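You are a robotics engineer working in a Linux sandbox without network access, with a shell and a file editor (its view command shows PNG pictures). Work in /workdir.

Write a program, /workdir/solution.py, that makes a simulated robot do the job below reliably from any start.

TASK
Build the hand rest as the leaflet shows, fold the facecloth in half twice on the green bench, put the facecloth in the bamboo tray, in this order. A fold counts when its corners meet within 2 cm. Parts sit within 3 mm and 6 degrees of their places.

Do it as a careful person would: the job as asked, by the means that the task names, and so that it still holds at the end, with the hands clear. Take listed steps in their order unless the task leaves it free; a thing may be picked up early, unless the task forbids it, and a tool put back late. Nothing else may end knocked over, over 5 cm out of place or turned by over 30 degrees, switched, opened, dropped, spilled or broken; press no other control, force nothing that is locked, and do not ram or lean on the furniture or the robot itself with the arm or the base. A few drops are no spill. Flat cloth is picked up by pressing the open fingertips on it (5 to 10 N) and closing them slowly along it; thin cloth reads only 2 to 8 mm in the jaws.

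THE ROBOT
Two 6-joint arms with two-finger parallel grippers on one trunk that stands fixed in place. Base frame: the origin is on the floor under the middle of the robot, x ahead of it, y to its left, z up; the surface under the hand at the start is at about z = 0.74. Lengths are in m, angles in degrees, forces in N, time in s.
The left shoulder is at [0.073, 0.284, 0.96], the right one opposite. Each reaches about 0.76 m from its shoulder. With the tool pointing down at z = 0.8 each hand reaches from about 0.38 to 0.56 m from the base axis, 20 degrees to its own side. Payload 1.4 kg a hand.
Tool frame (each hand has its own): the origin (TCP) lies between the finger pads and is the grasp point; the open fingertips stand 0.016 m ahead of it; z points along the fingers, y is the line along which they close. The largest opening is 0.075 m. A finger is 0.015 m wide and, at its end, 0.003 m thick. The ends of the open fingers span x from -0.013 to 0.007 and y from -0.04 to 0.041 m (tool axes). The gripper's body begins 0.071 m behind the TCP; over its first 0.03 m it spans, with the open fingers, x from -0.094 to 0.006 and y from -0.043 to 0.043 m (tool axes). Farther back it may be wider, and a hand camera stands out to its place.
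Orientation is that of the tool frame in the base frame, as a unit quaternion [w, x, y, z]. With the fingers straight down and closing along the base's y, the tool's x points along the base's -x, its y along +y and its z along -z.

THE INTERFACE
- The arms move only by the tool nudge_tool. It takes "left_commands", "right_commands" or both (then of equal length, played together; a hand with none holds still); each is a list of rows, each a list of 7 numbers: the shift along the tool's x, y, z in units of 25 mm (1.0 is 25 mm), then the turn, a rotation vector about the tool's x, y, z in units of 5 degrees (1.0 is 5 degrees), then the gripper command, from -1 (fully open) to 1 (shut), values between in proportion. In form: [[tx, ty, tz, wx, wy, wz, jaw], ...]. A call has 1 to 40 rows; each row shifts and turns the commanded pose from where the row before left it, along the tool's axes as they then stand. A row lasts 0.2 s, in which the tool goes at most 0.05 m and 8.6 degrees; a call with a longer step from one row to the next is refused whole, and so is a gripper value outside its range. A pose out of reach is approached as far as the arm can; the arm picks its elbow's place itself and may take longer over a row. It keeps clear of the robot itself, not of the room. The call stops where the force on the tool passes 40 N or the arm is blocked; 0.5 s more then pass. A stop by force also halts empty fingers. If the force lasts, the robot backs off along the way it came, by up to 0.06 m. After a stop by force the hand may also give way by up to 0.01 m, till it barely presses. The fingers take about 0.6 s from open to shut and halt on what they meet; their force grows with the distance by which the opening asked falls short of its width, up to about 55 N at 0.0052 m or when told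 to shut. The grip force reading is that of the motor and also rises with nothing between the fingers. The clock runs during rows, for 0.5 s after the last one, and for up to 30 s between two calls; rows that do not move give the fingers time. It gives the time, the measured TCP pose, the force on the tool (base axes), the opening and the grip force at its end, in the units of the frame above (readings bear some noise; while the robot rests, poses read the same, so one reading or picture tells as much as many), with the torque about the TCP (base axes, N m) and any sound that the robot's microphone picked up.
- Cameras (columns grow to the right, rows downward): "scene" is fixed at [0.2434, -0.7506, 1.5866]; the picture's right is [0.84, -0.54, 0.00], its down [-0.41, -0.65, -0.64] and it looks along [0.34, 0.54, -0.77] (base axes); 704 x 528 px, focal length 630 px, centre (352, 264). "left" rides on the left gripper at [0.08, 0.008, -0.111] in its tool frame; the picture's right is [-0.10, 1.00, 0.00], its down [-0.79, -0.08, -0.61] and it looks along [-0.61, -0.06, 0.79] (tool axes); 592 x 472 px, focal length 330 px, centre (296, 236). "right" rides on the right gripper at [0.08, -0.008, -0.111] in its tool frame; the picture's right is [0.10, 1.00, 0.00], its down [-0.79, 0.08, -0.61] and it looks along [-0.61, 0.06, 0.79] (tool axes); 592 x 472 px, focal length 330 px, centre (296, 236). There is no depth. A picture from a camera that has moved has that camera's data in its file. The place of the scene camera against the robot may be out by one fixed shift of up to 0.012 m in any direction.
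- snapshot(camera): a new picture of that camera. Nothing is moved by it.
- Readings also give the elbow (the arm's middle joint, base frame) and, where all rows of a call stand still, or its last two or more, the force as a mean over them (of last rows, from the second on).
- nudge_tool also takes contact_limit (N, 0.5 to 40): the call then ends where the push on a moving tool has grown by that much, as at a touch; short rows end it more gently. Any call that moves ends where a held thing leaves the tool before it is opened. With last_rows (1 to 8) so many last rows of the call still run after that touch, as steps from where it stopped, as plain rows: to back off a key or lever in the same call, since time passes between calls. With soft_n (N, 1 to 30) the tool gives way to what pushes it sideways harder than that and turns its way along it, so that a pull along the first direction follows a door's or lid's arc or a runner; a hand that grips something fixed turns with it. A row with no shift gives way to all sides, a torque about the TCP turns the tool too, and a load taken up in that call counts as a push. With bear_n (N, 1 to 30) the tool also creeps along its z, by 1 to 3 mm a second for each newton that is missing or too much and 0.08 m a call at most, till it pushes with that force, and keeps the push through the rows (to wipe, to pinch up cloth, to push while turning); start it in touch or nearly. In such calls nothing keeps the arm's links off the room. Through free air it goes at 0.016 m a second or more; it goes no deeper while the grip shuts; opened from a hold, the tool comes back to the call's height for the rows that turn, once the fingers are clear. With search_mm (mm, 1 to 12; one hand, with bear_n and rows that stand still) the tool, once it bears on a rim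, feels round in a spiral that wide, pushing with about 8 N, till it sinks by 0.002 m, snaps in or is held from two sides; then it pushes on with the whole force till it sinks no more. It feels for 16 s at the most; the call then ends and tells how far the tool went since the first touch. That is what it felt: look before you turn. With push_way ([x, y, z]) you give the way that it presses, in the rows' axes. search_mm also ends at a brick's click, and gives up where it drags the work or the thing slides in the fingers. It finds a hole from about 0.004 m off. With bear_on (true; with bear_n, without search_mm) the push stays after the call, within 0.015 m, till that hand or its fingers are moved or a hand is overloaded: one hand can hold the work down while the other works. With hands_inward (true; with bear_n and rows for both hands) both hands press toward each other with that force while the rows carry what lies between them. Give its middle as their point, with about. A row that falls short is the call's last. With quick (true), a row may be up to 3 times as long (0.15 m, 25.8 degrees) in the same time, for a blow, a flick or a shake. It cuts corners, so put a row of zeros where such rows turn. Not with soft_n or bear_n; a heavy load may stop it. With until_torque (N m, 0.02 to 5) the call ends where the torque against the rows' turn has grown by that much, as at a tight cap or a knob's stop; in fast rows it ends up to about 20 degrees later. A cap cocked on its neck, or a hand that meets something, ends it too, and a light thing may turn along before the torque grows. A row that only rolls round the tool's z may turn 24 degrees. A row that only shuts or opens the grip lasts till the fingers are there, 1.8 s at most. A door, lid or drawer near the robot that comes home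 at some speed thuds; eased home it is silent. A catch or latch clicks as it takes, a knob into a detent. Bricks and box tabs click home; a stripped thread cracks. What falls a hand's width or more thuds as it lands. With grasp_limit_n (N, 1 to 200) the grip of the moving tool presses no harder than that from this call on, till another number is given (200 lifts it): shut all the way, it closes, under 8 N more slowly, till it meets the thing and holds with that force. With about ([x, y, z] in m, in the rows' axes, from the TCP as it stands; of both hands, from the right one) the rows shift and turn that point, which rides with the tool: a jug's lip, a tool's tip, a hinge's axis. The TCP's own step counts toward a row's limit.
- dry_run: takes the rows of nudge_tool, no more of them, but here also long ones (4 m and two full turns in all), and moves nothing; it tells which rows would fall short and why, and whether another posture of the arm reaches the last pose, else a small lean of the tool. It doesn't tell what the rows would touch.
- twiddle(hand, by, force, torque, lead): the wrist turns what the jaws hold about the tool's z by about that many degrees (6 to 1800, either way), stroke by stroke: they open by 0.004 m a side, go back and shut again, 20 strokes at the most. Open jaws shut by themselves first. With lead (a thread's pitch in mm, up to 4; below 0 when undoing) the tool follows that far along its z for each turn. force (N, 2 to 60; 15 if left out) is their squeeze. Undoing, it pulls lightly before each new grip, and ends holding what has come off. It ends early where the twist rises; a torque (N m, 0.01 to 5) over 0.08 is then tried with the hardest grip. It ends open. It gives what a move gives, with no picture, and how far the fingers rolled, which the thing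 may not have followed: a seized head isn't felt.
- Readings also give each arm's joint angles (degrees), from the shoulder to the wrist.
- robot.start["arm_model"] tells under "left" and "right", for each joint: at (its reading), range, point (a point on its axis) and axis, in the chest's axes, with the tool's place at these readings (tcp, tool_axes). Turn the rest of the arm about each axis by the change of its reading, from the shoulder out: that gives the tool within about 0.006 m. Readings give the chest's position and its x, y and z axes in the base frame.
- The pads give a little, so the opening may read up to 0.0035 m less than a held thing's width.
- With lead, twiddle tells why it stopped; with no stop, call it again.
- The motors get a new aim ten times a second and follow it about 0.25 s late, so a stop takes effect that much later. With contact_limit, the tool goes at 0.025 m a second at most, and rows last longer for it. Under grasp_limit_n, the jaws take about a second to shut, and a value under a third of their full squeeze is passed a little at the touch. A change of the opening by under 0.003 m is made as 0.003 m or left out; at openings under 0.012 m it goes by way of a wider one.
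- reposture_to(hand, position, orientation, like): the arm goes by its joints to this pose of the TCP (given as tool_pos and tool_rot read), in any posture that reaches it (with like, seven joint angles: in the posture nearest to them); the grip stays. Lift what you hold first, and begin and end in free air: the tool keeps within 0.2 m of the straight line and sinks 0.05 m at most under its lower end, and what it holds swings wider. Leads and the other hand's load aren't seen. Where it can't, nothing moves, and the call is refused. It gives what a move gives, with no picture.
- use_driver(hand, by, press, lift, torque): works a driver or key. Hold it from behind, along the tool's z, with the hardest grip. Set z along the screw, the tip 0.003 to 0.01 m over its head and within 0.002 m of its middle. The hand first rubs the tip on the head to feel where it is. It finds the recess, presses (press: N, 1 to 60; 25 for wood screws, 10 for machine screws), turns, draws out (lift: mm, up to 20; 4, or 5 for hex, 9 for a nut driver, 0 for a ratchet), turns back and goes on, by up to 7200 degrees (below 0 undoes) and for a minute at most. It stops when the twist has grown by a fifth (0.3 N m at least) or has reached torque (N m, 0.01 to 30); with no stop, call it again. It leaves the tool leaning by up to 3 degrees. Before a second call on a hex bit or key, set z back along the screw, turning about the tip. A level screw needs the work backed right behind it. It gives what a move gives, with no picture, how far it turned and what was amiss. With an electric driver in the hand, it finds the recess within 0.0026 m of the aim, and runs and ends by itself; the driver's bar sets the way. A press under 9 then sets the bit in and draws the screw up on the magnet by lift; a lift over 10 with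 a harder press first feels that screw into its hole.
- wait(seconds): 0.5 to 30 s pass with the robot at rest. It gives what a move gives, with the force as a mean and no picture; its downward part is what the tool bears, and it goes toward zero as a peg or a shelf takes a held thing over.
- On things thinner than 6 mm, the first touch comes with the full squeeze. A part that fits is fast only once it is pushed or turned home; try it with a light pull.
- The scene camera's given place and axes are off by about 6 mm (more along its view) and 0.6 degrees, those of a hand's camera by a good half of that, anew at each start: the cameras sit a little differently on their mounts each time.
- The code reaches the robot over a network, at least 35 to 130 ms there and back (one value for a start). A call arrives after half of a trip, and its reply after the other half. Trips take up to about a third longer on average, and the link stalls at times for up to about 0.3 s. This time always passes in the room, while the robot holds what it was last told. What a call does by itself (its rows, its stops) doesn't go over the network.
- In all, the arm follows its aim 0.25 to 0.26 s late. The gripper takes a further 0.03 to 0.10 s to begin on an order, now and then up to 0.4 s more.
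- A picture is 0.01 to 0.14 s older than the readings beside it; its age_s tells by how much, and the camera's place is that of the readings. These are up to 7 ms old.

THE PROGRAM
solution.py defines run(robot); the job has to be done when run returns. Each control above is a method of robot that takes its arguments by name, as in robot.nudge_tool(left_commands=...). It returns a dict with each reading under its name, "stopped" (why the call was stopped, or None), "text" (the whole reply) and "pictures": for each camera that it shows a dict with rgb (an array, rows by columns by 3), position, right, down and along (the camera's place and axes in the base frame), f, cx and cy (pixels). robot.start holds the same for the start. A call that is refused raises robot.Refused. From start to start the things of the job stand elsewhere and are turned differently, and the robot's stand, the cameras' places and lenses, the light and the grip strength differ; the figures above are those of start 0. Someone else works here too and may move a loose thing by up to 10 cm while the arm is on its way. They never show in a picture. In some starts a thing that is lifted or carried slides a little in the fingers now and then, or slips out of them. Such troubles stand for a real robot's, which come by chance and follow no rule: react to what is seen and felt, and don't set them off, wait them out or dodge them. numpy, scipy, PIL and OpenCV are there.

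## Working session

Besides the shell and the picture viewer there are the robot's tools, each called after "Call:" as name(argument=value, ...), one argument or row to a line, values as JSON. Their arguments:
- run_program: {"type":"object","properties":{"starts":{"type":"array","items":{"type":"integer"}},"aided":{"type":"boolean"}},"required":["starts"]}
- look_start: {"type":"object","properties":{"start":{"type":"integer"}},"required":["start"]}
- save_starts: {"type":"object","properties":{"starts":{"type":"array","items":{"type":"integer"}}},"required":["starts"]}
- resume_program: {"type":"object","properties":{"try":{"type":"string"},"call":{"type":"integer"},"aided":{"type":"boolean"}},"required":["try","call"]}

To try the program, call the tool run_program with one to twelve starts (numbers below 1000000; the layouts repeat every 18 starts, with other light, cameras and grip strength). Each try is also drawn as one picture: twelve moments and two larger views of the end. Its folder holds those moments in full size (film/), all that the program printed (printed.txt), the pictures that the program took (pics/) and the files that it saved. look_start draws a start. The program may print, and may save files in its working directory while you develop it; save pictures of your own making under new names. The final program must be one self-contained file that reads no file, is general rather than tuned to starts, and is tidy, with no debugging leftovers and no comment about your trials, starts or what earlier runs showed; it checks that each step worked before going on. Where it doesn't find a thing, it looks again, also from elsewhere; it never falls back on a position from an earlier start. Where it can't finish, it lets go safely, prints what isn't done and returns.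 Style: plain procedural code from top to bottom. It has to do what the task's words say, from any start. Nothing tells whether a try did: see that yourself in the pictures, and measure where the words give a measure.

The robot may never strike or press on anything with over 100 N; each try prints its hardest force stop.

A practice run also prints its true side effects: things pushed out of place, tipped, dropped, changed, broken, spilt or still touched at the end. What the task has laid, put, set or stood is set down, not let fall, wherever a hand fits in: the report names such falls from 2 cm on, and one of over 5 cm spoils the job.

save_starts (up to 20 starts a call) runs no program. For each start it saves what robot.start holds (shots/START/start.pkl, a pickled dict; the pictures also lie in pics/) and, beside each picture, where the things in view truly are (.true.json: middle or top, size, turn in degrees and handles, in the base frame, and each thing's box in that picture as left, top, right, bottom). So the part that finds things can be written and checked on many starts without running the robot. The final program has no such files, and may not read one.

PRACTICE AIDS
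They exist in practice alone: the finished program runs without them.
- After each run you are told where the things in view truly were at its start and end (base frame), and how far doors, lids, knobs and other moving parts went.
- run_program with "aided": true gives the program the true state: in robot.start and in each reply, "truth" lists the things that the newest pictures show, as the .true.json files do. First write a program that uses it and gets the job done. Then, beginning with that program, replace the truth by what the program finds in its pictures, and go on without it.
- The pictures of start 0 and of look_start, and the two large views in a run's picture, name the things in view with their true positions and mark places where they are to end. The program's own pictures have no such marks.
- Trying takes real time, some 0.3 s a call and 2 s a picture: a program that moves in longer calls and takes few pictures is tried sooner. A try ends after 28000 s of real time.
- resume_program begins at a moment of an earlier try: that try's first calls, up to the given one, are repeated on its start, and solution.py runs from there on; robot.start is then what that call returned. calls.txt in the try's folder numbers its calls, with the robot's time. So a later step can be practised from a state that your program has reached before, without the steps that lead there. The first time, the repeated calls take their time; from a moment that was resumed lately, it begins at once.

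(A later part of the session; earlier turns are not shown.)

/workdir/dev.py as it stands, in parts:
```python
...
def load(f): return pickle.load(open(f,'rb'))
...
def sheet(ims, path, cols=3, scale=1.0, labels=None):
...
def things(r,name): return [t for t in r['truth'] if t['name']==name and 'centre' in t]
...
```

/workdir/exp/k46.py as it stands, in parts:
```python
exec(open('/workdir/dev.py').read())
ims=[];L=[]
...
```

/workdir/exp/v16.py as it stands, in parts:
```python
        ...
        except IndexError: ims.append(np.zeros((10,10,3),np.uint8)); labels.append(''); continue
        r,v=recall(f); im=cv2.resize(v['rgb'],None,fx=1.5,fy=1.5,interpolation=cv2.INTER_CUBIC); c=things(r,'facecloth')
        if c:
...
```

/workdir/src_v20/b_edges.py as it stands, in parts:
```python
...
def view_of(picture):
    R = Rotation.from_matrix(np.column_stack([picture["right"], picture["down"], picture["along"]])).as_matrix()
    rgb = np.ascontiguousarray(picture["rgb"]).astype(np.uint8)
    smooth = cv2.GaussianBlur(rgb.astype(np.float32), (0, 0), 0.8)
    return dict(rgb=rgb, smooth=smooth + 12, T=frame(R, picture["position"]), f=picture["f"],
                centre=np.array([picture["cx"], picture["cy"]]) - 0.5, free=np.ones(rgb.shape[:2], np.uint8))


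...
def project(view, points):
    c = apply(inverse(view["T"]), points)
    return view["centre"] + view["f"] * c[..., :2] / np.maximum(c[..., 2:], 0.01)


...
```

View /workdir/pics/a.png

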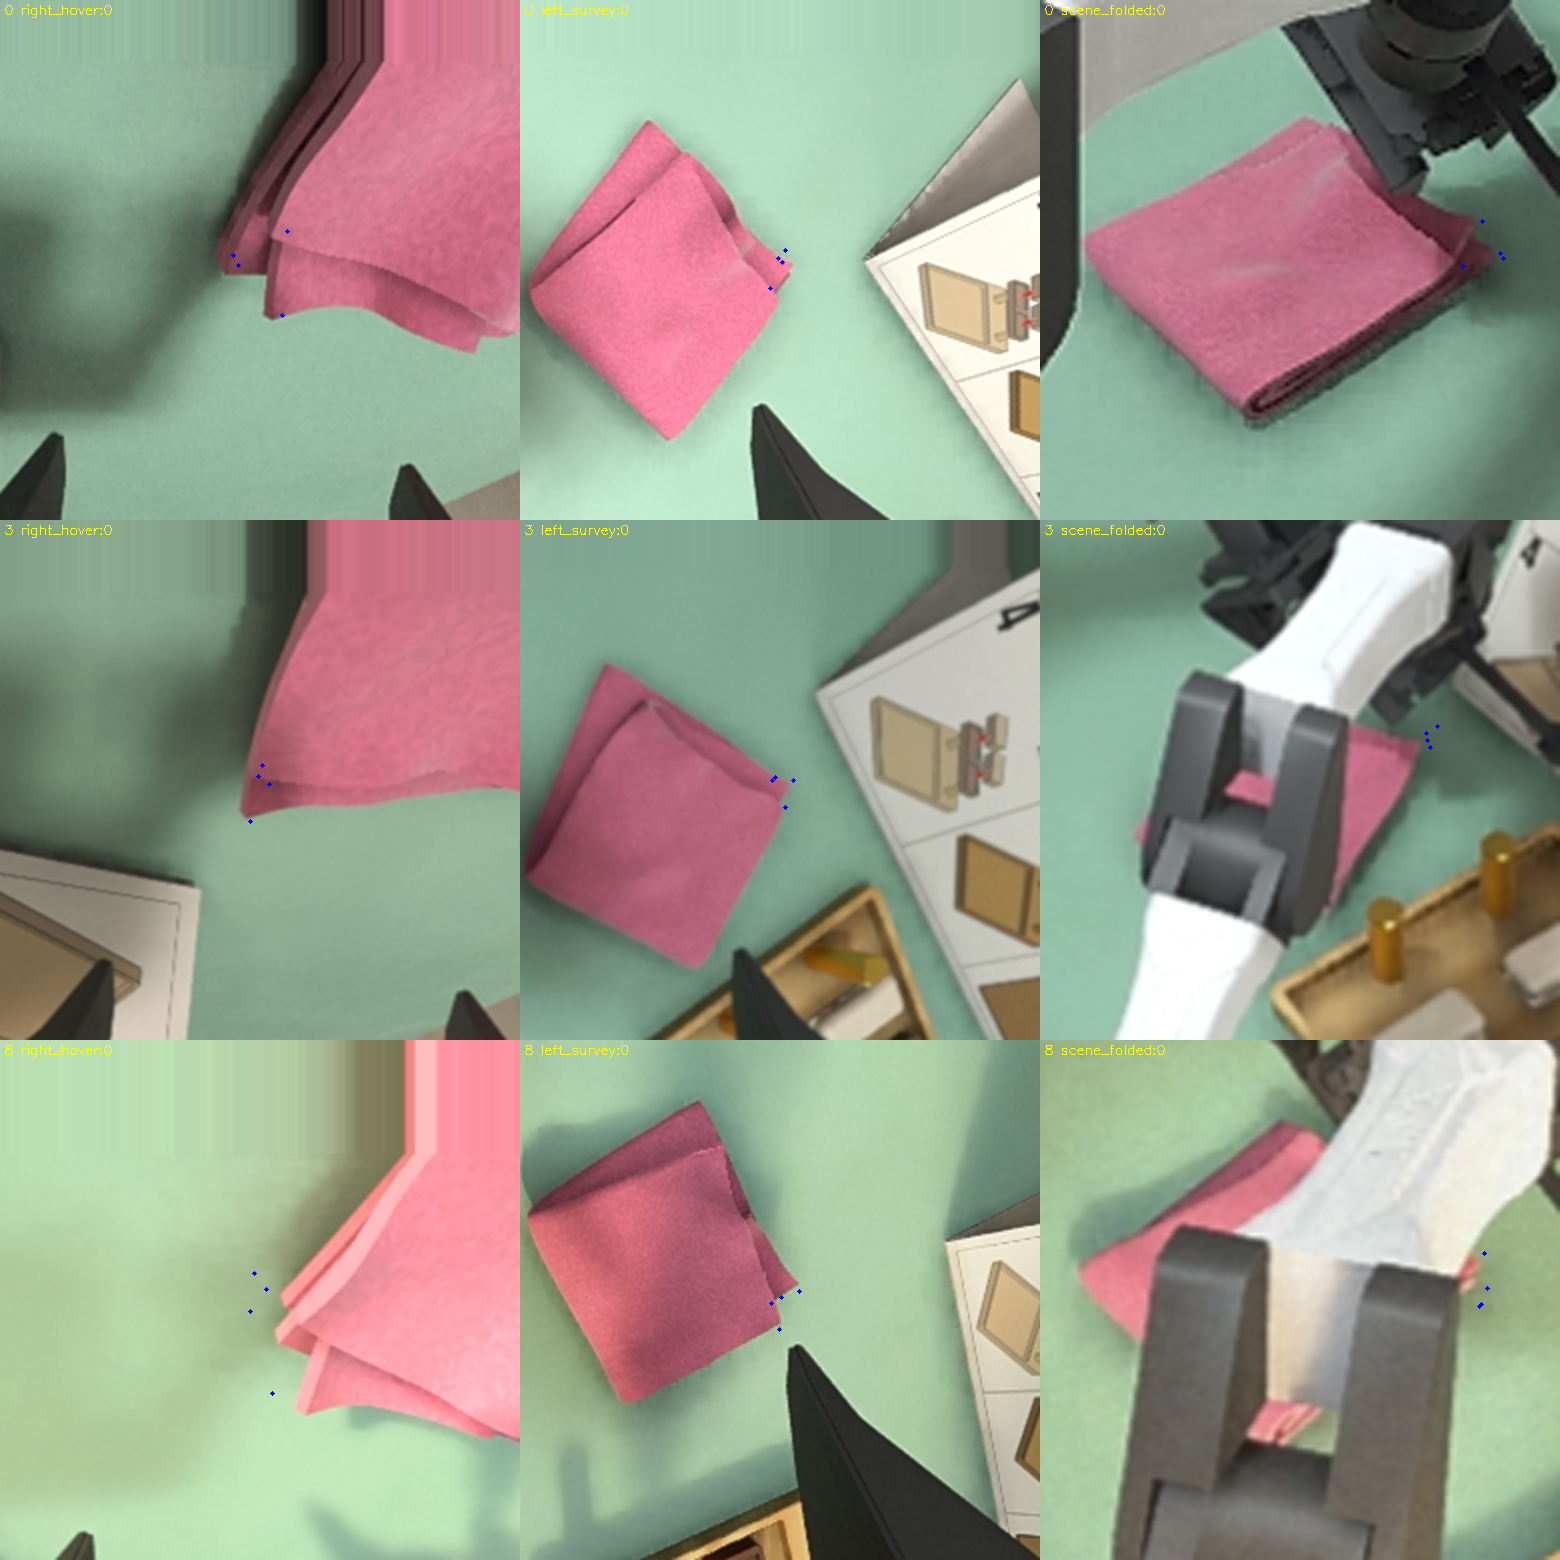

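```bash
cd /workdir && for s in 0 2 3 8 12 14 16 19 22 23 29 33; do echo "== $s: $(grep -hE '\] (strip|  drag)' runs/034_start$s/log.txt | cut -c9- | tr '\n' '|')"; done; for s in 36 37 39 40 41 44 48 50 51 52; do echo "== $s: $(grep -hE '\] (strip|packet)' runs/035_start$s/log.txt | cut -c9- | head -2 | tr '\n' '|')"; done; python3 exp/f2.py 035 36,37,39,40,41,44,48,50,51,52 | cut -c1-120
```

```text
== 0:  strip (np.int64(28), np.int64(-2), np.int64(1)) 104 drag [24.996  0.075]|   drag 0.045 0.250846473047333 [31, 36]|
== 2:  strip (np.int64(31), np.int64(3), np.int64(1)) 139 drag [47.962  0.105]|
== 3:  strip (np.int64(29), np.int64(-3), np.int64(2)) 106 drag [31.396  0.075]|   drag 0.06 0.21760351689008 [31, 40]|
== 8:  strip (np.int64(29), np.int64(10), np.int64(0)) 151 drag [53.999  0.105]|   drag 0.105 0.18199909994447822 [36, 36]|
== 12:  strip (np.int64(32), np.int64(4), np.int64(1)) 151 drag [56.4   0.12]|   drag 0.105 0.17613534544702825 [31, 41]|
== 14:  strip (np.int64(30), np.int64(-2), np.int64(1)) 129 drag [31.396  0.075]|
== 16:  strip (np.int64(28), np.int64(1), np.int64(0)) 126 drag [28.783  0.09 ]|
== 19:  strip (np.int64(30), np.int64(16), np.int64(1)) 199 drag [102.635   0.15 ]|   drag 0.135 0.1424704754792243 [31, 41]|
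== 22:  strip (np.int64(32), np.int64(10), np.int64(1)) 175 drag [80.896  0.135]|   drag 0.135 0.15165929460426203 [31, 40]|
== 23:  strip (np.int64(29), np.int64(10), np.int64(-1)) 158 drag [46.895  0.075]|   drag 0.09 0.19857961658326975 [31, 41]|
== 29:  strip (np.int64(30), np.int64(17), np.int64(2)) 264 drag [123.575   0.15 ]|
== 33:  strip (np.int64(30), np.int64(15), np.int64(1)) 186 drag [96.689  0.12 ]|   drag 0.135 0.13229424549063634 [31, 41]|
== 36:  strip [28 -5  1] 121| packet [30 -2  1] 25|
== 37:  strip [30 15  1] 128| packet [32 12  2] 50|
== 39:  strip [29 -3  1] 117| packet [30 -2  1] 25|
== 40:  strip [30 16  1] 135| packet [30  8  1] 34|
== 41:  strip [30 16  1] 135| packet [30  3  1] 25|
== 44:  strip [30 15  1] 128|
== 48:  strip [33  5  1] 139| packet [32 -3  1] 25|
== 50:  strip [30 -2  1] 124| packet [30 -2  1] 25|
== 51:  strip [29 16  1] 124| packet [30 -2  1] 25|
== 52:  strip [30 -3  1] 126| packet [30 -2  1] 25|
36 hang z 24 33; w293 yaw6 z0,9; fold N(6,6,15) F(0,-2,7); |; hang z 302 10; w112 yaw-174 z43,0; over (-36,28,0)(-46,-13
37 hang z 27 45; w294 yaw10 z6,4; fold N(1,15,15) F(-3,-5,11); |; hang z 300 9; w134 yaw-164 z53,0; over (-39,5,0)(-94,1
39 hang z 40 64; w294 yaw7 z0,11; fold N(1,-12,4) F(-5,-23,5); |; hang z 304 24; w112 yaw172 z46,0; over (-53,30,0)(-24,
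40 hang z 23 29; w292 yaw10 z1,9; fold N(7,10,6) F(0,0,7); |; hang z 303 15; w106 yaw-170 z48,0; over (-30,10,-1)(-35,-9
41 hang z 20 48; w297 yaw13 z4,0; fold N(4,20,3) F(-1,0,11); |; hang z 23 25; w35 yaw57 z0,0; over (-2,-16,28)(-16,-23,1
44 
48 hang z 45 23; w291 yaw2 z0,10; fold N(10,-14,7) F(3,-21,8); |
50 hang z 37 25; w289 yaw6 z1,3; fold N(7,4,17) F(-1,0,17); |; |; hang z 17 313; w108 yaw-11 z0,56; over (0,5,22)(37,-26
51 hang z 28 39; w291 yaw7 z0,2; fold N(-3,17,22) F(-12,-3,9); |; |; |; |; |; |; |
52 hang z 26 25; w294 yaw0 z0,4; fold N(-2,6,5) F(-9,0,5); |; hang z 5 51; w117 yaw-52 z5,0; laid N(69,98,140) F(-57,19,
```

```bash
cd /workdir && for s in 44 48 50; do echo "=== $s"; awk '/\] strip/{f=1} f' runs/035_start$s/log.txt | grep -v 'TRUTH opened' | cut -c1-170 | head -42; done
```

```text
=== 44
[ 456.5] strip [30 15  1] 128
[ 456.5] pair 2 6 yaw -10
[ 465.7]   seize left 7 [-5.  0.]
[ 475.6]   shut left [14.1 -9.7 -0.1] [-2.4, 0.3, 5.7] 0.0039
[ 482.3]   seize right 6 [-2.5  5. ]
[ 491.0]   shut right [4.2 1.2 5.6] [-2.8, -1.3, 8.6] 0.0066
[ 493.1] TRUTH pinched open 0.98 top 0.755 [[588, 285, 743], [532, -1, 747], [262, 51, 755], [315, 317, 744]] sides [291, 275, 271, 275] 
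[ 494.7]   cut short: ['the arm would meet the other arm; short by 0.003 m and 1.0 degrees']
[ 511.3]   survey left (0.084, 94, array([0.4274, 0.1641]))
[ 518.6]   survey left (0.0875, 0, array([0.4268, 0.1602]))
[ 518.6] TRUTH folded open 1.0 top 0.749 [[588, 285, 743], [532, -1, 747], [246, 47, 743], [298, 330, 743]] sides [291, 290, 288, 293] 
[ 518.6] BOX [299.6 300.1] 0.97
[ 518.6] FAILED the folds did not come out right
[ 521.3] TRUTH end open 1.0 top 0.749 [[588, 285, 743], [532, -1, 747], [246, 47, 743], [298, 330, 743]] sides [291, 290, 288, 293] 
=== 48
[ 386.1] strip [33  5  1] 139
[ 386.1] pair 3 3 yaw -4
[ 389.4]   seize left 8 [2.5 0. ]
[ 399.0]   shut left [ 9.6 -4.4 -1.1] [-4.3, 2.6, 13.2] 0.0066
[ 406.3]   seize right 1 [-5.  -2.5]
[ 416.0]   shut right [12.7  6.4  2.1] [-1.8, 0.8, 6.7] 0.0036
[ 417.4] TRUTH pinched open 0.96 top 0.757 [[343, 240, 753], [322, -41, 745], [583, -72, 743], [617, 220, 752]] sides [282, 263, 294, 275] 
[ 424.3] TRUTH hang open 0.15 top 1.059 [[599, 64, 1057], [334, 35, 1048], [305, 42, 785], [596, 51, 763]] sides [267, 265, 292, 294] 
[ 429.9] TRUTH laid open 0.61 top 0.809 [[595, 180, 809], [321, 158, 789], [305, 56, 743], [596, 70, 753]] sides [276, 113, 292, 123] 
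[ 429.9]   marks [([-16.0, -23.4], 0.0024), (None, 0.0036)]
[ 432.3]   marks [([1.9, 13.5], 0.0036)]
[ 433.8]   marks [([0.0, 0.0], 0.0036)]
[ 436.6]   cut short: ['the arm is stretched; short by 0.003 m and 0.0 degrees']
[ 436.6]   miss [([12.9, 1.8, 7.1], 0.0024), ([-15.0, -6.0, -3.9], 0.0036)]
[ 436.6] TRUTH over open 0.45 top 0.769 [[598, 71, 764], [320, 67, 753], [319, 36, 744], [599, 66, 743]] sides [278, 32, 282, 22] 
[ 449.4]   survey left (0.0422, 61, array([0.4657, 0.1048]))
[ 456.8]   survey left (0.045, 0, array([0.4598, 0.1053]))
[ 456.8] TRUTH folded open 0.51 top 0.762 [[596, 42, 753], [316, 6, 750], [305, 20, 743], [591, 63, 745]] sides [282, 19, 289, 23] 
[ 456.8] BOX [158.2 311.7] 0.91
[ 456.8] TRUTH state open 0.51 top 0.762 [[596, 42, 753], [316, 6, 750], [305, 20, 743], [591, 63, 745]] sides [282, 19, 289, 23] 
[ 456.8] packet [32 -3  1] 25
[ 467.1]   seize right 26 [4.7 4.2]
[ 476.0]   shut right [22.   9.   2.9] [-2.2, -1.2, 7.3] 0.0048
[ 483.2]   seize left 37 [  8.1 -30.4]
[ 492.8]   shut left [ 26.7 -14.6   4. ] [-6.7, 5.2, 12.2] 0.0026
[ 494.1] TRUTH pinched open 0.47 top 0.767 [[597, 43, 751], [354, -7, 766], [353, 9, 747], [592, 65, 744]] sides [249, 25, 245, 24] 
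[ 498.2]   cut short: ['joint 4 at its end (1 is at the shoulder']
[ 500.0]   cut short: ['the arm would meet the other arm; short by 0.009 m and 1.0 degrees']
[ 504.3]   cut short: ['the arm would meet the other arm; short by 0.004 m and 0.0 degrees']
[ 514.3]   survey left (0.018, 71, array([0.3518, 0.0448]))
[ 521.4]   survey left (0.0217, 0, array([0.3478, 0.0484]))
[ 521.4] TRUTH folded open 0.24 top 0.775 [[361, -14, 743], [322, -44, 760], [305, -38, 753], [329, -5, 743]] sides [52, 19, 42, 33] 
[ 521.4] BOX [139.7 185.4] 0.84
[ 521.4] FAILED the folds did not come out right
[ 526.1] TRUTH end open 0.24 top 0.775 [[361, -14, 743], [322, -44, 760], [305, -38, 753], [329, -5, 743]] sides [52, 19, 42, 33] 
=== 50
[ 338.7] strip [30 -2  1] 124
[ 338.7] pair 2 6 yaw -9
[ 342.0]   seize left 7 [-5.   2.5]
[ 352.3]   shut left [17.1 -5.1  4.8] [-2.2, 1.7, 14.2] 0.0024
[ 359.4]   seize right 6 [-2.5  2.5]
[ 368.3]   shut right [10.   3.7  1.1] [-0.5, 0.6, 6.3] 0.0034
[ 369.9] TRUTH pinched open 0.96 top 0.759 [[574, -50, 744], [312, 5, 745], [365, 282, 756], [632, 240, 746]] sides [268, 282, 270, 296] 
[ 376.9] TRUTH hang open 0.14 top 1.062 [[301, -68, 777], [318, -31, 1044], [581, 4, 1062], [582, 16, 765]] sides [270, 266, 297, 294] 
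[ 382.6] TRUTH laid open 0.64 top 0.812 [[303, -28, 744], [305, 91, 789], [580, 119, 812], [591, 5, 746]] sides [127, 277, 132, 290] 
[ 382.6]   marks [([-11.0, -13.4], 0.0024), (None, 0.0034)]
[ 385.0]   marks [([9.4, -6.5], 0.0034)]
[ 386.8]   marks [([0.0, -5.0], 0.0034)]
[ 390.2]   miss [([-15.2, 7.0, -18.8], 0.0024), ([-1.2, 0.7, 0.8], 0.0034)]
[ 390.2] TRUTH over open 0.5 top 0.763 [[300, -42, 743], [303, -18, 750], [579, 23, 763], [587, 1, 743]] sides [25, 279, 31, 290] 
[ 403.0]   survey left (0.0455, 5, array([0.4426, 0.0475]))
[ 410.2]   survey left (0.0455, 0, array([0.4426, 0.0475]))
[ 410.2] TRUTH folded open 0.52 top 0.76 [[310, -47, 743], [317, -42, 760], [603, 2, 760], [604, 3, 743]] sides [19, 289, 17, 298] 
[ 410.2] BOX [155.6 307.2] 0.95
[ 410.2] TRUTH state open 0.52 top 0.76 [[310, -47, 743], [317, -42, 760], [603, 2, 760], [604, 3, 743]] sides [19, 289, 17, 298] 
[ 410.2] packet [30 -2  1] 25
[ 420.9]   seize right 32 [-3.3  5.1]
[ 429.9]   shut right [20.6 11.8  1.6] [-2.2, -0.6, 6.1] 0.0048
[ 437.2]   seize left 36 [ -1.8 -16.1]
[ 446.8]   shut left [ 34.5 -19.6  17.1] [-1.7, 1.5, 1.8] 0.002
[ 448.4] TRUTH pinched open 0.48 top 0.77 [[340, -40, 747], [337, -36, 765], [593, -6, 758], [594, -5, 743]] sides [19, 258, 15, 256] 
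[ 450.1]   cut short: stopped in row 6 (left hand): the held thing left the tool; the commanded pose is now the 
[ 451.4]   cut short: stopped in row 4 (left hand): the arm was blocked (hand on the other arm); the commanded p
[ 452.5]   cut short: stopped in row 3 (left hand): the arm was blocked (hand on the other arm); the commanded p
[ 464.8]   survey left (0.0447, 5, array([0.4348, 0.0305]))
[ 472.0]   survey left (0.0447, 0, array([0.4347, 0.0305]))
[ 472.0] TRUTH folded open 0.51 top 0.762 [[325, -82, 747], [321, -76, 762], [596, 0, 759], [597, 2, 743]] sides [17, 285, 16, 285] 
[ 472.0] BOX [158.2 306.5] 0.92
[ 472.0] TRUTH state open 0.51 top 0.762 [[325, -82, 747], [321, -76, 762], [596, 0, 759], [597, 2, 743]] sides [17, 285, 16, 285] 
[ 472.0] packet [30 -2  1] 25
[ 482.9]   seize right 27 [5.1 9.7]
[ 492.1]   shut right [16.3  9.7  1.9] [-3.4, -1.9, 9.7] 0.0054
[ 499.2]   seize left 36 [  1.7 -24.7]
[ 509.8]   shut left [ 21.7 -11.5   3.4] [-6.1, 5.1, 9.3] 0.0066
[ 511.4] TRUTH pinched open 0.46 top 0.778 [[350, -85, 757], [345, -76, 778], [590, -4, 755], [590, -1, 743]] sides [23, 256, 12, 255] 
[ 516.1] TRUTH hang open 0.09 top 1.074 [[293, -14, 1053], [294, -8, 1074], [289, -20, 781], [278, -11, 757]] sides [22, 293, 28, 296] 
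[ 521.9] TRUTH laid open 0.31 top 0.821 [[417, -3, 799], [419, 2, 821], [368, -9, 743], [311, 19, 743]] sides [23, 94, 64, 122] 
[ 521.9]   marks [([33.9, 25.4], 0.0034), ([-10.1, 29.4], 0.005)]
```

```bash
cd /workdir && ls -t exp | head -20; cat exp/queue.txt; ls -dt runs/* | head -30 | tr '\n' ' '; echo; grep -l next_params exp/*.py | tail -3; cat $(ls -t $(grep -l next_params exp/*.py) | head -1); cat exp/none.py; cat dev.py
```

```text
k46.py
v16.py
f9.py
none.py
k45.py
k44.py
k43.py
k42.py
k41.py
v15.py
k40.py
k39.py
f8.py
f7.py
k38.py
e23.py
v14.py
f6.py
f5.py
f3.py
runs/035_start51 runs/035_start41 runs/035_start36 runs/035_start37 runs/035_start50 runs/035_start52 runs/035_start40 runs/035_start39 runs/035_start48 runs/035_start44 runs/035_start47 runs/035_start38 runs/034_start12 runs/034_start19 runs/034_start33 runs/034_start23 runs/034_start8 runs/034_start0 runs/034_start22 runs/034_start3 runs/034_start29 runs/034_start2 runs/034_start16 runs/034_start14 runs/033_start19 runs/032_start12 runs/032_start16 runs/032_start3 runs/032_start19 runs/032_start23 
exp/e15.py
exp/e16.py

def rolled(hand, p, heading, onward, roll):
    """like leaning, with the fingertips swung back against onward by roll"""
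    outward = heading_of(p - S["arm"][hand]["base"])
    upright = turn(np.cross(UP, onward), roll) @ down_pose(p, outward + np.clip(wrap(heading - outward), -105, 105), 0)[:3, :3]
    options = [turn(way(outward - 90), lean) @ upright for lean in [*range(0, 61, 2), *range(-2, -21, -2)]]
    return max((frame(R, p - TIP * R[:, 2]) for R in options), key=lambda T: min(slack(hand, T), 6.0))

def fold2(cloth, across=0.075, depth=0.028, width=0.046, tilt=12, H=0.11, roll=0, short=0.024, low=0.016, speed=0.08, draw=0.45, sweep_by=0.015, **_):
    corners, hand = box_of(cloth), "left"
    ahead, left = axes_of(corners)
    park(other(hand))
    T = plan_pinch(hand, corners[2] - across * ahead - depth * left, [(heading_of(-left), 0)], width=width, tilt=tilt)[1]
    seen = outermost(hover(hand, T), corners[2], -unit(ahead + left))
    log('  end', None if seen is None else mm(seen - corners[2]))
    if not pinch(hand, shifted(T, seen - corners[2]), -left, width, 8, draw):
        return let_go([hand])
    cshow('pinched')
    start, heading = tips(here(hand)), facing(hand)
    grip = low * UP - (across - 0.004) * ahead + short * left
    end = corners[1] + grip
    def leg(us):
        return [reading_for(hand, rolled(hand, start + (end - start) * u + H * np.interp(u, [0, .4, .6, 1], [0, 1, 1, 0]) * UP, heading, -left, roll * u)) for u in us]
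    play(route({hand: leg([0.1, 0.25, 0.4, 0.6])}, speed))
    seen = outermost(look(hand), corners[1], unit(left - ahead), 0.06); cshow('hang')
    log('  mark', None if seen is None else mm(seen - corners[1])[:2], opening(hand))
    end = end if seen is None else seen + grip
    play(route({hand: leg([0.75, 0.9, 0.98])}, speed))
    for _ in range(2):
        play(route({hand: [shifted(S["aim"][hand], end - tips(here(hand)))]}, 0.04))
    log('  lean', (here(hand)[:3, 2] @ np.array([ahead, left]).T).round(2))
    cshow('over')
    let_go([hand], -left, sweep_by)
    return (corners[0] + corners[1]) / 2 + 0.075 * left


def result(middle, tag='folded'):
    T = lookout('left', middle)
    travel('left', T, width=MAX_OPENING, speed=0.25)
    S['tag'] = 'result'; S['cloth'] = cloth_in(chart(look('left'), BENCH_Z + 0.012)); cshow(tag)
    b = box_of(S['cloth']); log('NOTE', mm(np.linalg.norm(b - np.roll(b, 1, 0), axis=1)[:2]).round())
    return S['cloth']

def run(robot):
    S['pending'] = robot
    P = next_params()
    c = result(fold2(S['cloth'], **P))
    for hand, side, tilt, flip in P.get('lifts', []):
        S['tilt'] = tilt
        park(other(hand))
        inward = seize_packet(hand, c, [side])
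        if inward is None: continue
        lay_packet(hand, inward, c['middle'] * [1, 1, 0] + BENCH_Z * UP, flip * inward, facing(hand))
        park('right')
        c = result(c['middle'])

import glob, pickle, json, sys, os
src=''.join(open(f).read() for f in sorted(glob.glob('/workdir/src/[a-y]_*.py')))
exec(compile(src,'lib','exec'))
np.set_printoptions(precision=4, suppress=True, linewidth=200)
def load(f): return pickle.load(open(f,'rb'))
def start(s): return load(f'/workdir/shots/{s}/start.pkl')
class _R: pass
_r=_R(); _r.start=start(0); begin(_r); start_filter(_r.start)
def sheet(ims, path, cols=3, scale=1.0, labels=None):
    h=max(i.shape[0] for i in ims); w=max(i.shape[1] for i in ims)
    rows=(len(ims)+cols-1)//cols
    M=np.zeros((rows*h,cols*w,3),np.uint8)
    for k,i in enumerate(ims):
        if i.ndim==2: i=np.dstack([i]*3)
        M[(k//cols)*h:(k//cols)*h+i.shape[0],(k%cols)*w:(k%cols)*w+i.shape[1]]=i
        if labels: cv2.putText(M,str(labels[k]),((k%cols)*w+4,(k//cols)*h+int(14/scale)),cv2.FONT_HERSHEY_SIMPLEX,0.45/scale,(255,255,0),max(1,int(1/scale)))
    if scale!=1: M=cv2.resize(M,None,fx=scale,fy=scale,interpolation=cv2.INTER_AREA if scale<1 else cv2.INTER_CUBIC)
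    cv2.imwrite(path,M[...,::-1])
def tframe(t): return frame(turn(UP,t['yaw']), t['centre'])
def things(r,name): return [t for t in r['truth'] if t['name']==name and 'centre' in t]
def rview(r):
    S['now']=r['now']
    return view_of(r['pic']) if r['cam']=='scene' else hand_view(r['cam'],r['pic'])
def restart(s):
    st=start(s) if isinstance(s,int) else s
    _r.start=st; begin(_r); start_filter(st)
def draw(v, items, k=2, rows=None, mask=False):
    im=cv2.resize(v['rgb'],None,fx=k,fy=k,interpolation=cv2.INTER_CUBIC)
    if mask:
        cs,_=cv2.findContours(cv2.resize(v['free'],None,fx=k,fy=k,interpolation=cv2.INTER_NEAREST),cv2.RETR_LIST,cv2.CHAIN_APPROX_NONE); cv2.drawContours(im,cs,-1,(255,0,255),1)
    for it in items:
        X,u,a,b=seen_edges(v,it[0],it[1],it[2] if len(it)>2 else [])
        for q in u: cv2.circle(im,tuple(np.round(((q+0.5)*k-0.5)*16).astype(int)),int(16*max(1,k/2)),it[3] if len(it)>3 else (0,60,255),-1,cv2.LINE_AA,4)
    return im[:int(rows*k)] if rows else im
NAME={'brass leg':'leg','walnut bridge':'bridge','wrist cushion':'cushion'}
def calls(d):
    out=[]
    with open(d+'/calls.pkl','rb') as f:
        try:
            while True: out.append(pickle.load(f))
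        except EOFError: return out
def recall(f):
    """restore the program's state at a snapshot and give the view"""
    r=load(f); S['fingers seen']=dict(left=True,right=True); S.update(r['S']); S['truth']=r['truth']
    if isinstance(S.get('built'),list): S['built']=dict(enumerate(S['built']))
    return r,rview(r)
def log(*a): pass
def mm(x): return (np.array(x)*[1000,1000,1000,57.3,57.3,57.3][:len(x)]).round(1)
def in_tray(k): return []
def off_truth(*a): return ''
def show(*a): pass
S.update(loose=[],built={},bamboo={})
```

```bash
cd /workdir && grep -n "" runs/034_start0/log.txt | awk '/\] strip/{f=1} f' | grep -v "TRUTH" | cut -c1-140 | head -30; head -5 runs/034_start0/calls.txt; wc -l runs/034_start0/calls.txt; ls runs/033_start19 | head -30; ls runs/034_start0/.. -d; ls /workdir/runs/*/ -d | wc -l; ls /workdir/*resum* /workdir/runs/*resum* 2>/dev/null | head
```

```text
67:[ 256.5] strip (np.int64(28), np.int64(-2), np.int64(1)) 104 drag [24.996  0.075]
68:[ 256.5] pair 5 3 yaw -4
69:[ 263.8]   seize left 8 [-2.5 -2.5]
70:[ 274.9]   shut left [17.  -5.5 -4.5] [-0.7, 2.5, 9.1] 0.0028
71:[ 281.9]   seize right 1 [0. 0.]
72:[ 291.1]   shut right [16.1  5.7  4.7] [-1.3, 0.5, 7.3] 0.0026
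76:[ 305.8]   marks [([-11.0, -8.4], 0.0028), (None, 0.0022)]
77:[ 308.1]   marks [([9.4, 8.5], 0.0022)]
78:[ 309.7]   marks [([2.5, -2.5], 0.0022)]
79:[ 312.9]   miss [([-2.0, 2.4, -3.8], 0.0028), ([-5.3, -3.2, -2.0], 0.0022)]
83:[ 325.8]   survey left (0.045, 26, array([0.4292, 0.0584]))
84:[ 333.1]   survey left (0.0455, 0, array([0.4276, 0.0586]))
85:[ 333.1] BOX [152.6 307.3] 0.0455
86:[ 341.8]   seize right 31 [-1.2 -1.2]
87:[ 348.9]   cut short: stopped in row 2 (right hand): the force on the tool passed its limit at 40 N (the reading
88:[ 349.9]   shut right [ 7.4 11.6  9.9] [0.8, 1.8, 0.9] 0.0032
89:[ 357.4]   seize left 46 [-3.4 -6.1]
90:[ 367.4]   shut left [19.  -6.9 -1.1] [-2.2, 0.8, 5.6] 0.0042
92:[ 368.9]   drag 0.045 0.250846473047333 [31, 36]
94:[ 373.6]   marks [(None, 0.0038), ([4.4, 3.0], 0.0032)]
95:[ 375.7]   marks [([0.0, 2.5], 0.0032)]
96:[ 377.4]   marks [([12.5, 2.5], 0.0032)]
97:[ 380.7]   miss [([-0.2, -4.0, -4.5], 0.0032), ([1.5, 0.3, 0.2], 0.004)]
101:[ 393.9]   survey left (0.025, 0, array([0.5014, 0.0409]))
102:[ 393.9] BOX [165.4 163.1] 0.025
103:[ 400.7] CYCLE 0 (0.0, 0.03)
104:[ 404.8]   seize right 42 [-3.6 29.4]
105:[ 415.9]   shut right [-5.7 16.   3.1] [-0.1, -2.8, 7.0] 0.007
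107:[ 417.9]   stow [2, 10, 20]
108:[ 423.7]   lifted 0.0062 False
1 10.0 s nudge_tool
2 11.6 s nudge_tool
3 11.7 s snapshot
4 18.3 s nudge_tool
5 23.5 s nudge_tool
281 runs/034_start0/calls.txt
calls.pkl
calls.txt
film
film.png
log.txt
pics
printed.txt
snap_001_scene_x.pkl
snap_002_right_before.pkl
snap_003_scene_x.pkl
snap_004_scene_x.pkl
snap_005_scene_x.pkl
snap_006_right_after.pkl
snap_007_scene_x.pkl
snap_008_right_before.pkl
snap_009_scene_x.pkl
snap_010_scene_x.pkl
snap_011_scene_x.pkl
snap_012_right_after.pkl
snap_013_scene_x.pkl
snap_014_right_before.pkl
snap_015_scene_x.pkl
snap_016_scene_x.pkl
snap_017_scene_x.pkl
snap_018_right_after.pkl
snap_019_scene_x.pkl
snap_020_right_before.pkl
snap_021_scene_x.pkl
snap_022_scene_x.pkl
snap_023_scene_x.pkl
runs/034_start0/..
168
```

```bash
cd /workdir && for r in runs/01[6-9]* runs/02* runs/03[01]*; do echo "$r: $(grep -c 'TRUTH' $r/log.txt) $(grep -h PARAMS $r/log.txt | cut -c9-120 | head -1) | $(grep -h 'TRUTH folded' $r/log.txt | sed 's/.*sides//' | tr '\n' ' ' | cut -c1-150)"; done; ls -la --time-style=full-iso src_v1*/i_handle.py exp/e1[0-9].py exp/e2*.py | awk '{print $7,$9}' | cut -c1-8,19- | sort | tr '\n' ' '
```

```text
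runs/016_start10: 9  | 
runs/016_start13: 9  | 
runs/016_start16: 9  | 
runs/016_start3: 9  | 
runs/016_start4: 9  | 
runs/016_start6: 9  | 
runs/017_start10: 10  |  [291, 9, 298, 5]  
runs/017_start13: 12  |  [37, 292, 15, 297]  
runs/017_start16: 12  |  [289, 43, 296, 18]  
runs/017_start3: 10  |  [292, 6, 279, 30]  
runs/017_start4: 10  | 
runs/017_start6: 9  | 
runs/018_start1: 12  |  [293, 11, 293, 8]   [20, 10, 23, 19]  
runs/018_start10: 11  |  [294, 8, 294, 8]   [11, 7, 23, 19]  
runs/018_start3: 12  |  [290, 7, 294, 6]   [11, 7, 23, 20]  
runs/018_start4: 11  |  [289, 9, 297, 28]   [14, 9, 190, 180]  
runs/018_start6: 11  |  [13, 288, 22, 282]   [10, 193, 191, 20]  
runs/019_start11: 16  |  [10, 293, 15, 295]   [9, 27, 25, 25]  
runs/019_start13: 17  |  [13, 292, 11, 298]   [11, 20, 32, 24]  
runs/019_start3: 18  |  [283, 11, 295, 10]   [17, 10, 27, 29]  
runs/019_start4: 17  |  [294, 11, 296, 11]   [11, 11, 21, 20]  
runs/019_start6: 15  |  [12, 284, 15, 295]   [9, 11, 36, 42]  
runs/020_start3: 4  PARAMS src='019_start3' |  [10, 10, 33, 28]  
runs/021_start3: 4  PARAMS src='019_start3', H=0.075 |  [7, 9, 45, 32]  
runs/022_start3: 4  PARAMS src='019_start3', roll=35 |  [8, 9, 34, 24]  
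runs/023_start3: 4  PARAMS src='019_start3', H=0.14 |  [12, 9, 51, 45]  
runs/024_start3: 8  PARAMS src='019_start3', across=0.06, H=0.09, lifts=[('left',3,20,-1),('left',3,20,-1)] |  [12, 11, 33, 27]   [8, 49, 45, 25]   [21, 31, 44, 30]  
runs/025_start3: 8  PARAMS src='019_start3', across=0.04, H=0.09, lifts=[('left',3,40,-1),('left',3,40,-1)] |  [8, 10, 47, 37]   [7, 52, 39, 22]   [9, 30, 19, 28]  
runs/026_start0: 23  |  [7, 294, 17, 289]   [6, 25, 25, 14]  
runs/026_start13: 15  |  [13, 295, 15, 293]   [12, 7, 32, 36]  
runs/026_start14: 17  |  [294, 9, 291, 21]   [27, 10, 11, 30]  
runs/026_start15: 19  |  [291, 9, 299, 7]   [17, 7, 32, 25]  
runs/026_start16: 19  |  [291, 11, 295, 18]   [43, 9, 26, 54]  
runs/026_start2: 12  |  [289, 20, 297, 32]   [12, 17, 180, 188]  
runs/026_start3: 22  |  [295, 8, 297, 11]   [7, 6, 26, 21]  
runs/026_start5: 19  |  [289, 49, 297, 22]   [28, 45, 132, 130]  
runs/026_start6: 13  |  [18, 286, 15, 292]   [12, 7, 16, 20]  
runs/026_start7: 21  |  [295, 12, 293, 17]   [48, 9, 13, 43]  
runs/026_start8: 18  |  [294, 9, 297, 13]   [9, 8, 30, 22]  
runs/026_start9: 13  |  [12, 291, 10, 294]   [10, 30, 26, 10]  
runs/027_start0: 0  | 
runs/028_start0:   | 
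runs/029_start0:   | 
runs/030_start0:   | 
runs/031_start0: 19  |  [285, 20, 297, 15]   [40, 27, 30, 13]  
runs/031_start1: 10  |  [273, 25, 290, 42]   [273, 25, 290, 42]  
runs/031_start13: 18  |  [20, 295, 21, 288]   [22, 21, 16, 9]  
runs/031_start15: 10  |  [284, 25, 296, 9]   [284, 25, 296, 9]  
runs/031_start2: 9  | 
runs/031_start3: 21  |  [278, 19, 296, 8]   [28, 12, 35, 6]  
runs/031_start4: 11  |  [284, 21, 294, 17]   [284, 21, 294, 17]  
runs/031_start5: 17  |  [290, 17, 295, 13]   [21, 17, 24, 11]  
runs/031_start6: 9  |  [13, 292, 13, 297]   [11, 283, 10, 284]  
runs/031_start7: 19  |  [285, 21, 294, 10]   [22, 20, 22, 8]  
runs/031_start8: 20  |  [297, 20, 294, 8]   [35, 26, 24, 9]  
runs/031_start9: 18  |  [24, 284, 17, 292]   [21, 14, 10, 24]  
00:05:05 exp/e16.py 00:20:53 exp/e17.py 01:12:00 exp/e18.py 01:16:48 exp/e19.py 01:21:44 src_v17/i_handle.py 01:23:54 exp/e20.py 01:24:38 exp/e21.py 02:02:35 src_v18/i_handle.py 02:06:38 exp/e22.py 02:32:12 exp/e23.py 02:56:37 src_v19/i_handle.py 18:51:01 exp/e2.py 21:15:51 exp/e10.py 21:30:47 exp/e11.py 21:51:06 exp/e12.py 21:51:06 src_v15/i_handle.py 22:34:46 exp/e13.py 23:06:41 exp/e14.py 23:33:49 exp/e15.py grep: runs/028_start0/log.txt: No such file or directory
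grep: runs/028_start0/log.txt: No such file or directory
grep: runs/028_start0/log.txt: No such file or directory
grep: runs/029_start0/log.txt: No such file or directory
grep: runs/029_start0/log.txt: No such file or directory
grep: runs/029_start0/log.txt: No such file or directory
grep: runs/030_start0/log.txt: No such file or directory
grep: runs/030_start0/log.txt: No such file or directory
grep: runs/030_start0/log.txt: No such file or directory
```

```bash
cd /workdir && sed -n '/^def first_fold/,$p' src_v18/i_handle.py | head -120; ls /tmp/bash_jobs.*/ | wc -l; ls /workdir/*.md /workdir/exp/*.md /workdir/exp/*.txt 2>/dev/null
```

```text
def first_fold(cloth):
    """Hang the cloth by its near corners, swing it a quarter round, lay half of it out to the left and fold the rest back."""
    corners, F = in_order(four_corners(cloth)), strip_place()
    ahead, left, yaw = F[:3, 0], F[:3, 1], heading_of(F[:3, 0])
    if not seize_pair(corners, (45, 45, 35), toward=axes_of(corners)[1]):
        return
    cshow('pinched')  #dev
    starts, rolls = {hand: tips(here(hand)) for hand in HANDS}, dict(left=-20, right=30)
    line, width = heading_of(starts["left"] - starts["right"]), np.linalg.norm(starts["left"] - starts["right"])
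    along = dict(left=(SIDE + width) / 2, right=(SIDE - width) / 2)
    top = apply(F, [along["right"], -0.036, 0.305])
    swing = {hand: [] for hand in HANDS}
    for s, t in [(0.02, 0), (0.1, 0), (0.25, 0), (0.6, 0), (0.9, 0), (1, 0.2), (1, 0.4), (1, 0.6), (1, 0.8), (1, 1)]:
        p, heading = starts["right"] + (top - starts["right"]) * [t, t, s], line + t * wrap(yaw - line)
        for hand in HANDS:
            swing[hand].append((p + width * way(heading) * (hand == "left"), heading + (1 - t) * wrap(facing(hand) - line), 0, t * rolls[hand]))
    attitudes = {hand: (yaw, 0, rolls[hand]) for hand in HANDS}
    lay = {hand: [(apply(F, [along[hand], b, z]), *attitudes[hand]) for b, z in
                  ((-0.016, 0.265), (0.039, 0.225), (0.109, 0.165), (0.18, 0.095), (0.13, 0.075), (0.07, 0.05))] for hand in HANDS}
    if not carry(swing, 0.12):
        return set_down(HANDS)
    cshow('hang')  #dev
    if not carry(lay, 0.09):
        return set_down(HANDS)
    cshow('laid')  #dev
    marks = dict(left=(apply(F, [SIDE, 0, 0]), unit(left - ahead)), right=(F[:3, 3], unit(left + ahead)))
    seen = find_marks(marks, 0.06)
    if len(seen) < 2:
        return set_down(HANDS)
    ends = {hand: seen[hand] + 0.009 * UP + (INSET - 0.006) * left + (0.006 - side * (INSET - 0.003)) * ahead for hand, (side, _, _) in SIDES.items()}
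    land(ends, attitudes, -left)


def box_of(cloth):
    """The corners of the least rectangle round the cloth, in order."""
    box = cv2.boxPoints(cv2.minAreaRect(cloth["outline"][:, :2].astype(np.float32))).astype(float)
    box = np.column_stack([box, np.full(4, CLOTH_Z)])
    return in_order(box if np.cross(box[1] - box[0], box[2] - box[1])[2] > 0 else box[::-1])


def second_fold(cloth):
    """Pinch both layers at the two near corners of the strip, draw it nearer and take them over onto the far ones."""
    corners = box_of(cloth)
    ahead, left = axes_of(corners)
    park("left")
    beside, pitches = leaning("left", corners[3] + INSET * (ahead - left), heading_of(-left), 30), {}
    for hand in ("right", "left"):
        side, near, _ = SIDES[hand]
        inward = unit(ahead - side * left)
        cost, T = plan_corner(hand, corners[near], inward, side * 45, 0, 0.006, beside=beside, width=0.046, tilt=12, toward=-side * left)
        seen = outermost(hover(hand, T), corners[near], inward) if cost < 150 else None
        log('  end', hand, round(cost), 'pitch', round(np.degrees(np.arcsin(-side * T[:3, 2] @ left))), None if seen is None else mm(seen - corners[near]))  #dev
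        if seen is None or not pinch(hand, shifted(T, seen - corners[near]), ahead, 0.046, 8, 0.45):
            return let_go([*pitches, hand])
        beside, pitches[hand] = here(hand), np.degrees(np.arcsin(-side * T[:3, 2] @ left))
    cshow('pinched')  #dev
    attitudes = {hand: (heading_of(-side * left), pitches[hand]) for hand, (side, _, _) in SIDES.items()}
    starts = {hand: tips(here(hand)) for hand in HANDS}
    drag = next((d for d in np.arange(0, 0.12, 0.01) if strain("right", corners[1] - d * ahead) < 14), 0.12)
    length = (corners[1] - starts["right"]) @ ahead - drag
    lift = [(0, 0.04 + 0.3 * drag), (0, 0.055 + drag)] if drag else [(0.01, 0.025), (0.05, 0.06)]
    arc = lift + [(max(length - 0.17, 0), 0.07 + 0.4 * drag), (length - 0.125, 0.065), (length - 0.085, 0.04)]
    log('  drag', drag, length)  #dev
    if not carry({hand: [(starts[hand] * [1, 1, 0] + s * ahead + (CLOTH_Z + z) * UP, *attitudes[hand]) for s, z in arc] for hand in HANDS}, 0.08):
        return set_down(HANDS)
    cshow('laid')  #dev
    seen = find_marks({hand: (corners[far] - drag * ahead, -unit(ahead + side * left)) for hand, (side, _, far) in SIDES.items()}, 0.06)
    if not seen:
        return set_down(HANDS)
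    shift = np.mean([p - corners[SIDES[hand][2]] for hand, p in seen.items()], axis=0)
    land({hand: seen.get(hand, corners[far] + shift) + 0.016 * UP - 0.023 * ahead - side * (INSET - 0.001) * left for hand, (side, _, far) in SIDES.items()}, attitudes, ahead)
1
/workdir/exp/queue.txt
```

```bash
cd /workdir && for r in 020 022 024 025; do grep TRUTH runs/${r}_start3/log.txt | head -4 | cut -c10-130; ls runs/${r}_start3 | grep snap | head -8 | tr '\n' ' '; echo; done; cat > exp/v17.py <<'EOF'
# crops round the cloth from given snap files: v17.py half size file...
exec(open('/workdir/dev.py').read())
H=int(sys.argv[1]); Z=int(sys.argv[2]); ims=[]; labels=[]
for f in sys.argv[3:]:
    r=load(f); v=view_of(r['pic']); c=things(r,'facecloth'); im=v['rgb']
    if c and H:
        m=project(v,np.array([c[0]['centre']]))[0]; h=H if r['cam']!='scene' else 85
        im=cv2.resize(cv2.getRectSubPix(im,(2*h,2*h),tuple(map(float,m))),(Z,Z),interpolation=cv2.INTER_CUBIC)
    ims.append(im); labels.append(f.split('runs/')[-1].replace('snap_','').replace('.pkl',''))
sheet(ims,'/workdir/pics/a.png',int(os.environ.get('COLS',4)),float(os.environ.get('SC',1)),labels)
EOF
rm -f pics/a.png; python3 exp/v17.py 130 380 $(for r in 020 024 025; do ls runs/${r}_start3/snap_*scene_hang* | head -1;  ls runs/${r}_start3/snap_*scene_over* | head -1; ls runs/${r}_start3/snap_*result* | head -1; ls runs/${r}_start3/snap_*scene_folded* | head -1; done)
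```

```text
TRUTH pinched open 0.49 top 0.77 [[612, 211, 766], [540, -59, 750], [541, -67, 743], [611, 217, 744]] sides [280, 11, 293
TRUTH hang open 0.28 top 0.888 [[570, 46, 882], [540, -59, 750], [541, -67, 743], [573, 65, 865]] sides [171, 11, 183, 26
TRUTH over open 0.27 top 0.793 [[539, -53, 785], [541, -67, 749], [542, -74, 743], [536, -36, 780]] sides [39, 9, 53, 18]
TRUTH folded open 0.27 top 0.792 [[535, -77, 753], [538, -69, 748], [540, -77, 743], [539, -53, 766]] sides [10, 10, 33, 
snap_001_left_hover.pkl snap_002_scene_pinched.pkl snap_003_left_fold2.pkl snap_004_scene_hang.pkl snap_005_scene_over.pkl snap_006_left_result.pkl snap_007_scene_folded.pkl 
TRUTH pinched open 0.48 top 0.769 [[613, 215, 764], [536, -54, 749], [538, -62, 743], [610, 224, 745]] sides [280, 10, 29
TRUTH hang open 0.28 top 0.889 [[571, 54, 888], [536, -54, 749], [538, -62, 743], [554, 116, 857]] sides [179, 10, 212, 7
TRUTH over open 0.26 top 0.797 [[533, -40, 797], [536, -56, 749], [539, -63, 743], [516, -26, 790]] sides [51, 10, 64, 23
TRUTH folded open 0.27 top 0.785 [[534, -61, 754], [536, -56, 748], [539, -63, 743], [522, -43, 765]] sides [8, 9, 34, 24
snap_001_left_hover.pkl snap_002_scene_pinched.pkl snap_003_left_fold2.pkl snap_004_scene_hang.pkl snap_005_scene_over.pkl snap_006_left_result.pkl snap_007_scene_folded.pkl 
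TRUTH pinched open 0.49 top 0.769 [[615, 200, 768], [539, -53, 750], [542, -62, 743], [616, 212, 745]] sides [265, 12, 28
TRUTH hang open 0.3 top 0.866 [[573, 37, 865], [539, -53, 750], [542, -62, 743], [576, 67, 851]] sides [150, 12, 172, 33]
TRUTH over open 0.26 top 0.788 [[538, -48, 778], [538, -59, 749], [540, -67, 743], [536, -26, 778]] sides [31, 10, 54, 22
TRUTH folded open 0.27 top 0.786 [[529, -65, 753], [538, -59, 749], [540, -68, 743], [541, -45, 766]] sides [12, 11, 33, 
snap_001_left_hover.pkl snap_002_scene_pinched.pkl snap_003_left_fold2.pkl snap_004_scene_hang.pkl snap_005_scene_over.pkl snap_006_left_result.pkl snap_007_scene_folded.pkl snap_008_left_hover.pkl 
TRUTH pinched open 0.49 top 0.769 [[615, 199, 769], [544, -52, 750], [545, -60, 743], [619, 205, 743]] sides [262, 11, 27
TRUTH hang open 0.31 top 0.864 [[571, 54, 864], [544, -52, 750], [545, -60, 743], [564, 85, 838]] sides [158, 11, 174, 41
TRUTH over open 0.28 top 0.79 [[544, -29, 787], [538, -68, 749], [538, -76, 743], [529, 3, 779]] sides [55, 10, 87, 36] 
TRUTH folded open 0.28 top 0.786 [[531, -72, 754], [537, -69, 749], [538, -77, 743], [539, -43, 775]] sides [8, 10, 47, 3
snap_001_left_hover.pkl snap_002_scene_pinched.pkl snap_003_left_fold2.pkl snap_004_scene_hang.pkl snap_005_scene_over.pkl snap_006_left_result.pkl snap_007_scene_folded.pkl snap_008_left_hover.pkl 
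```

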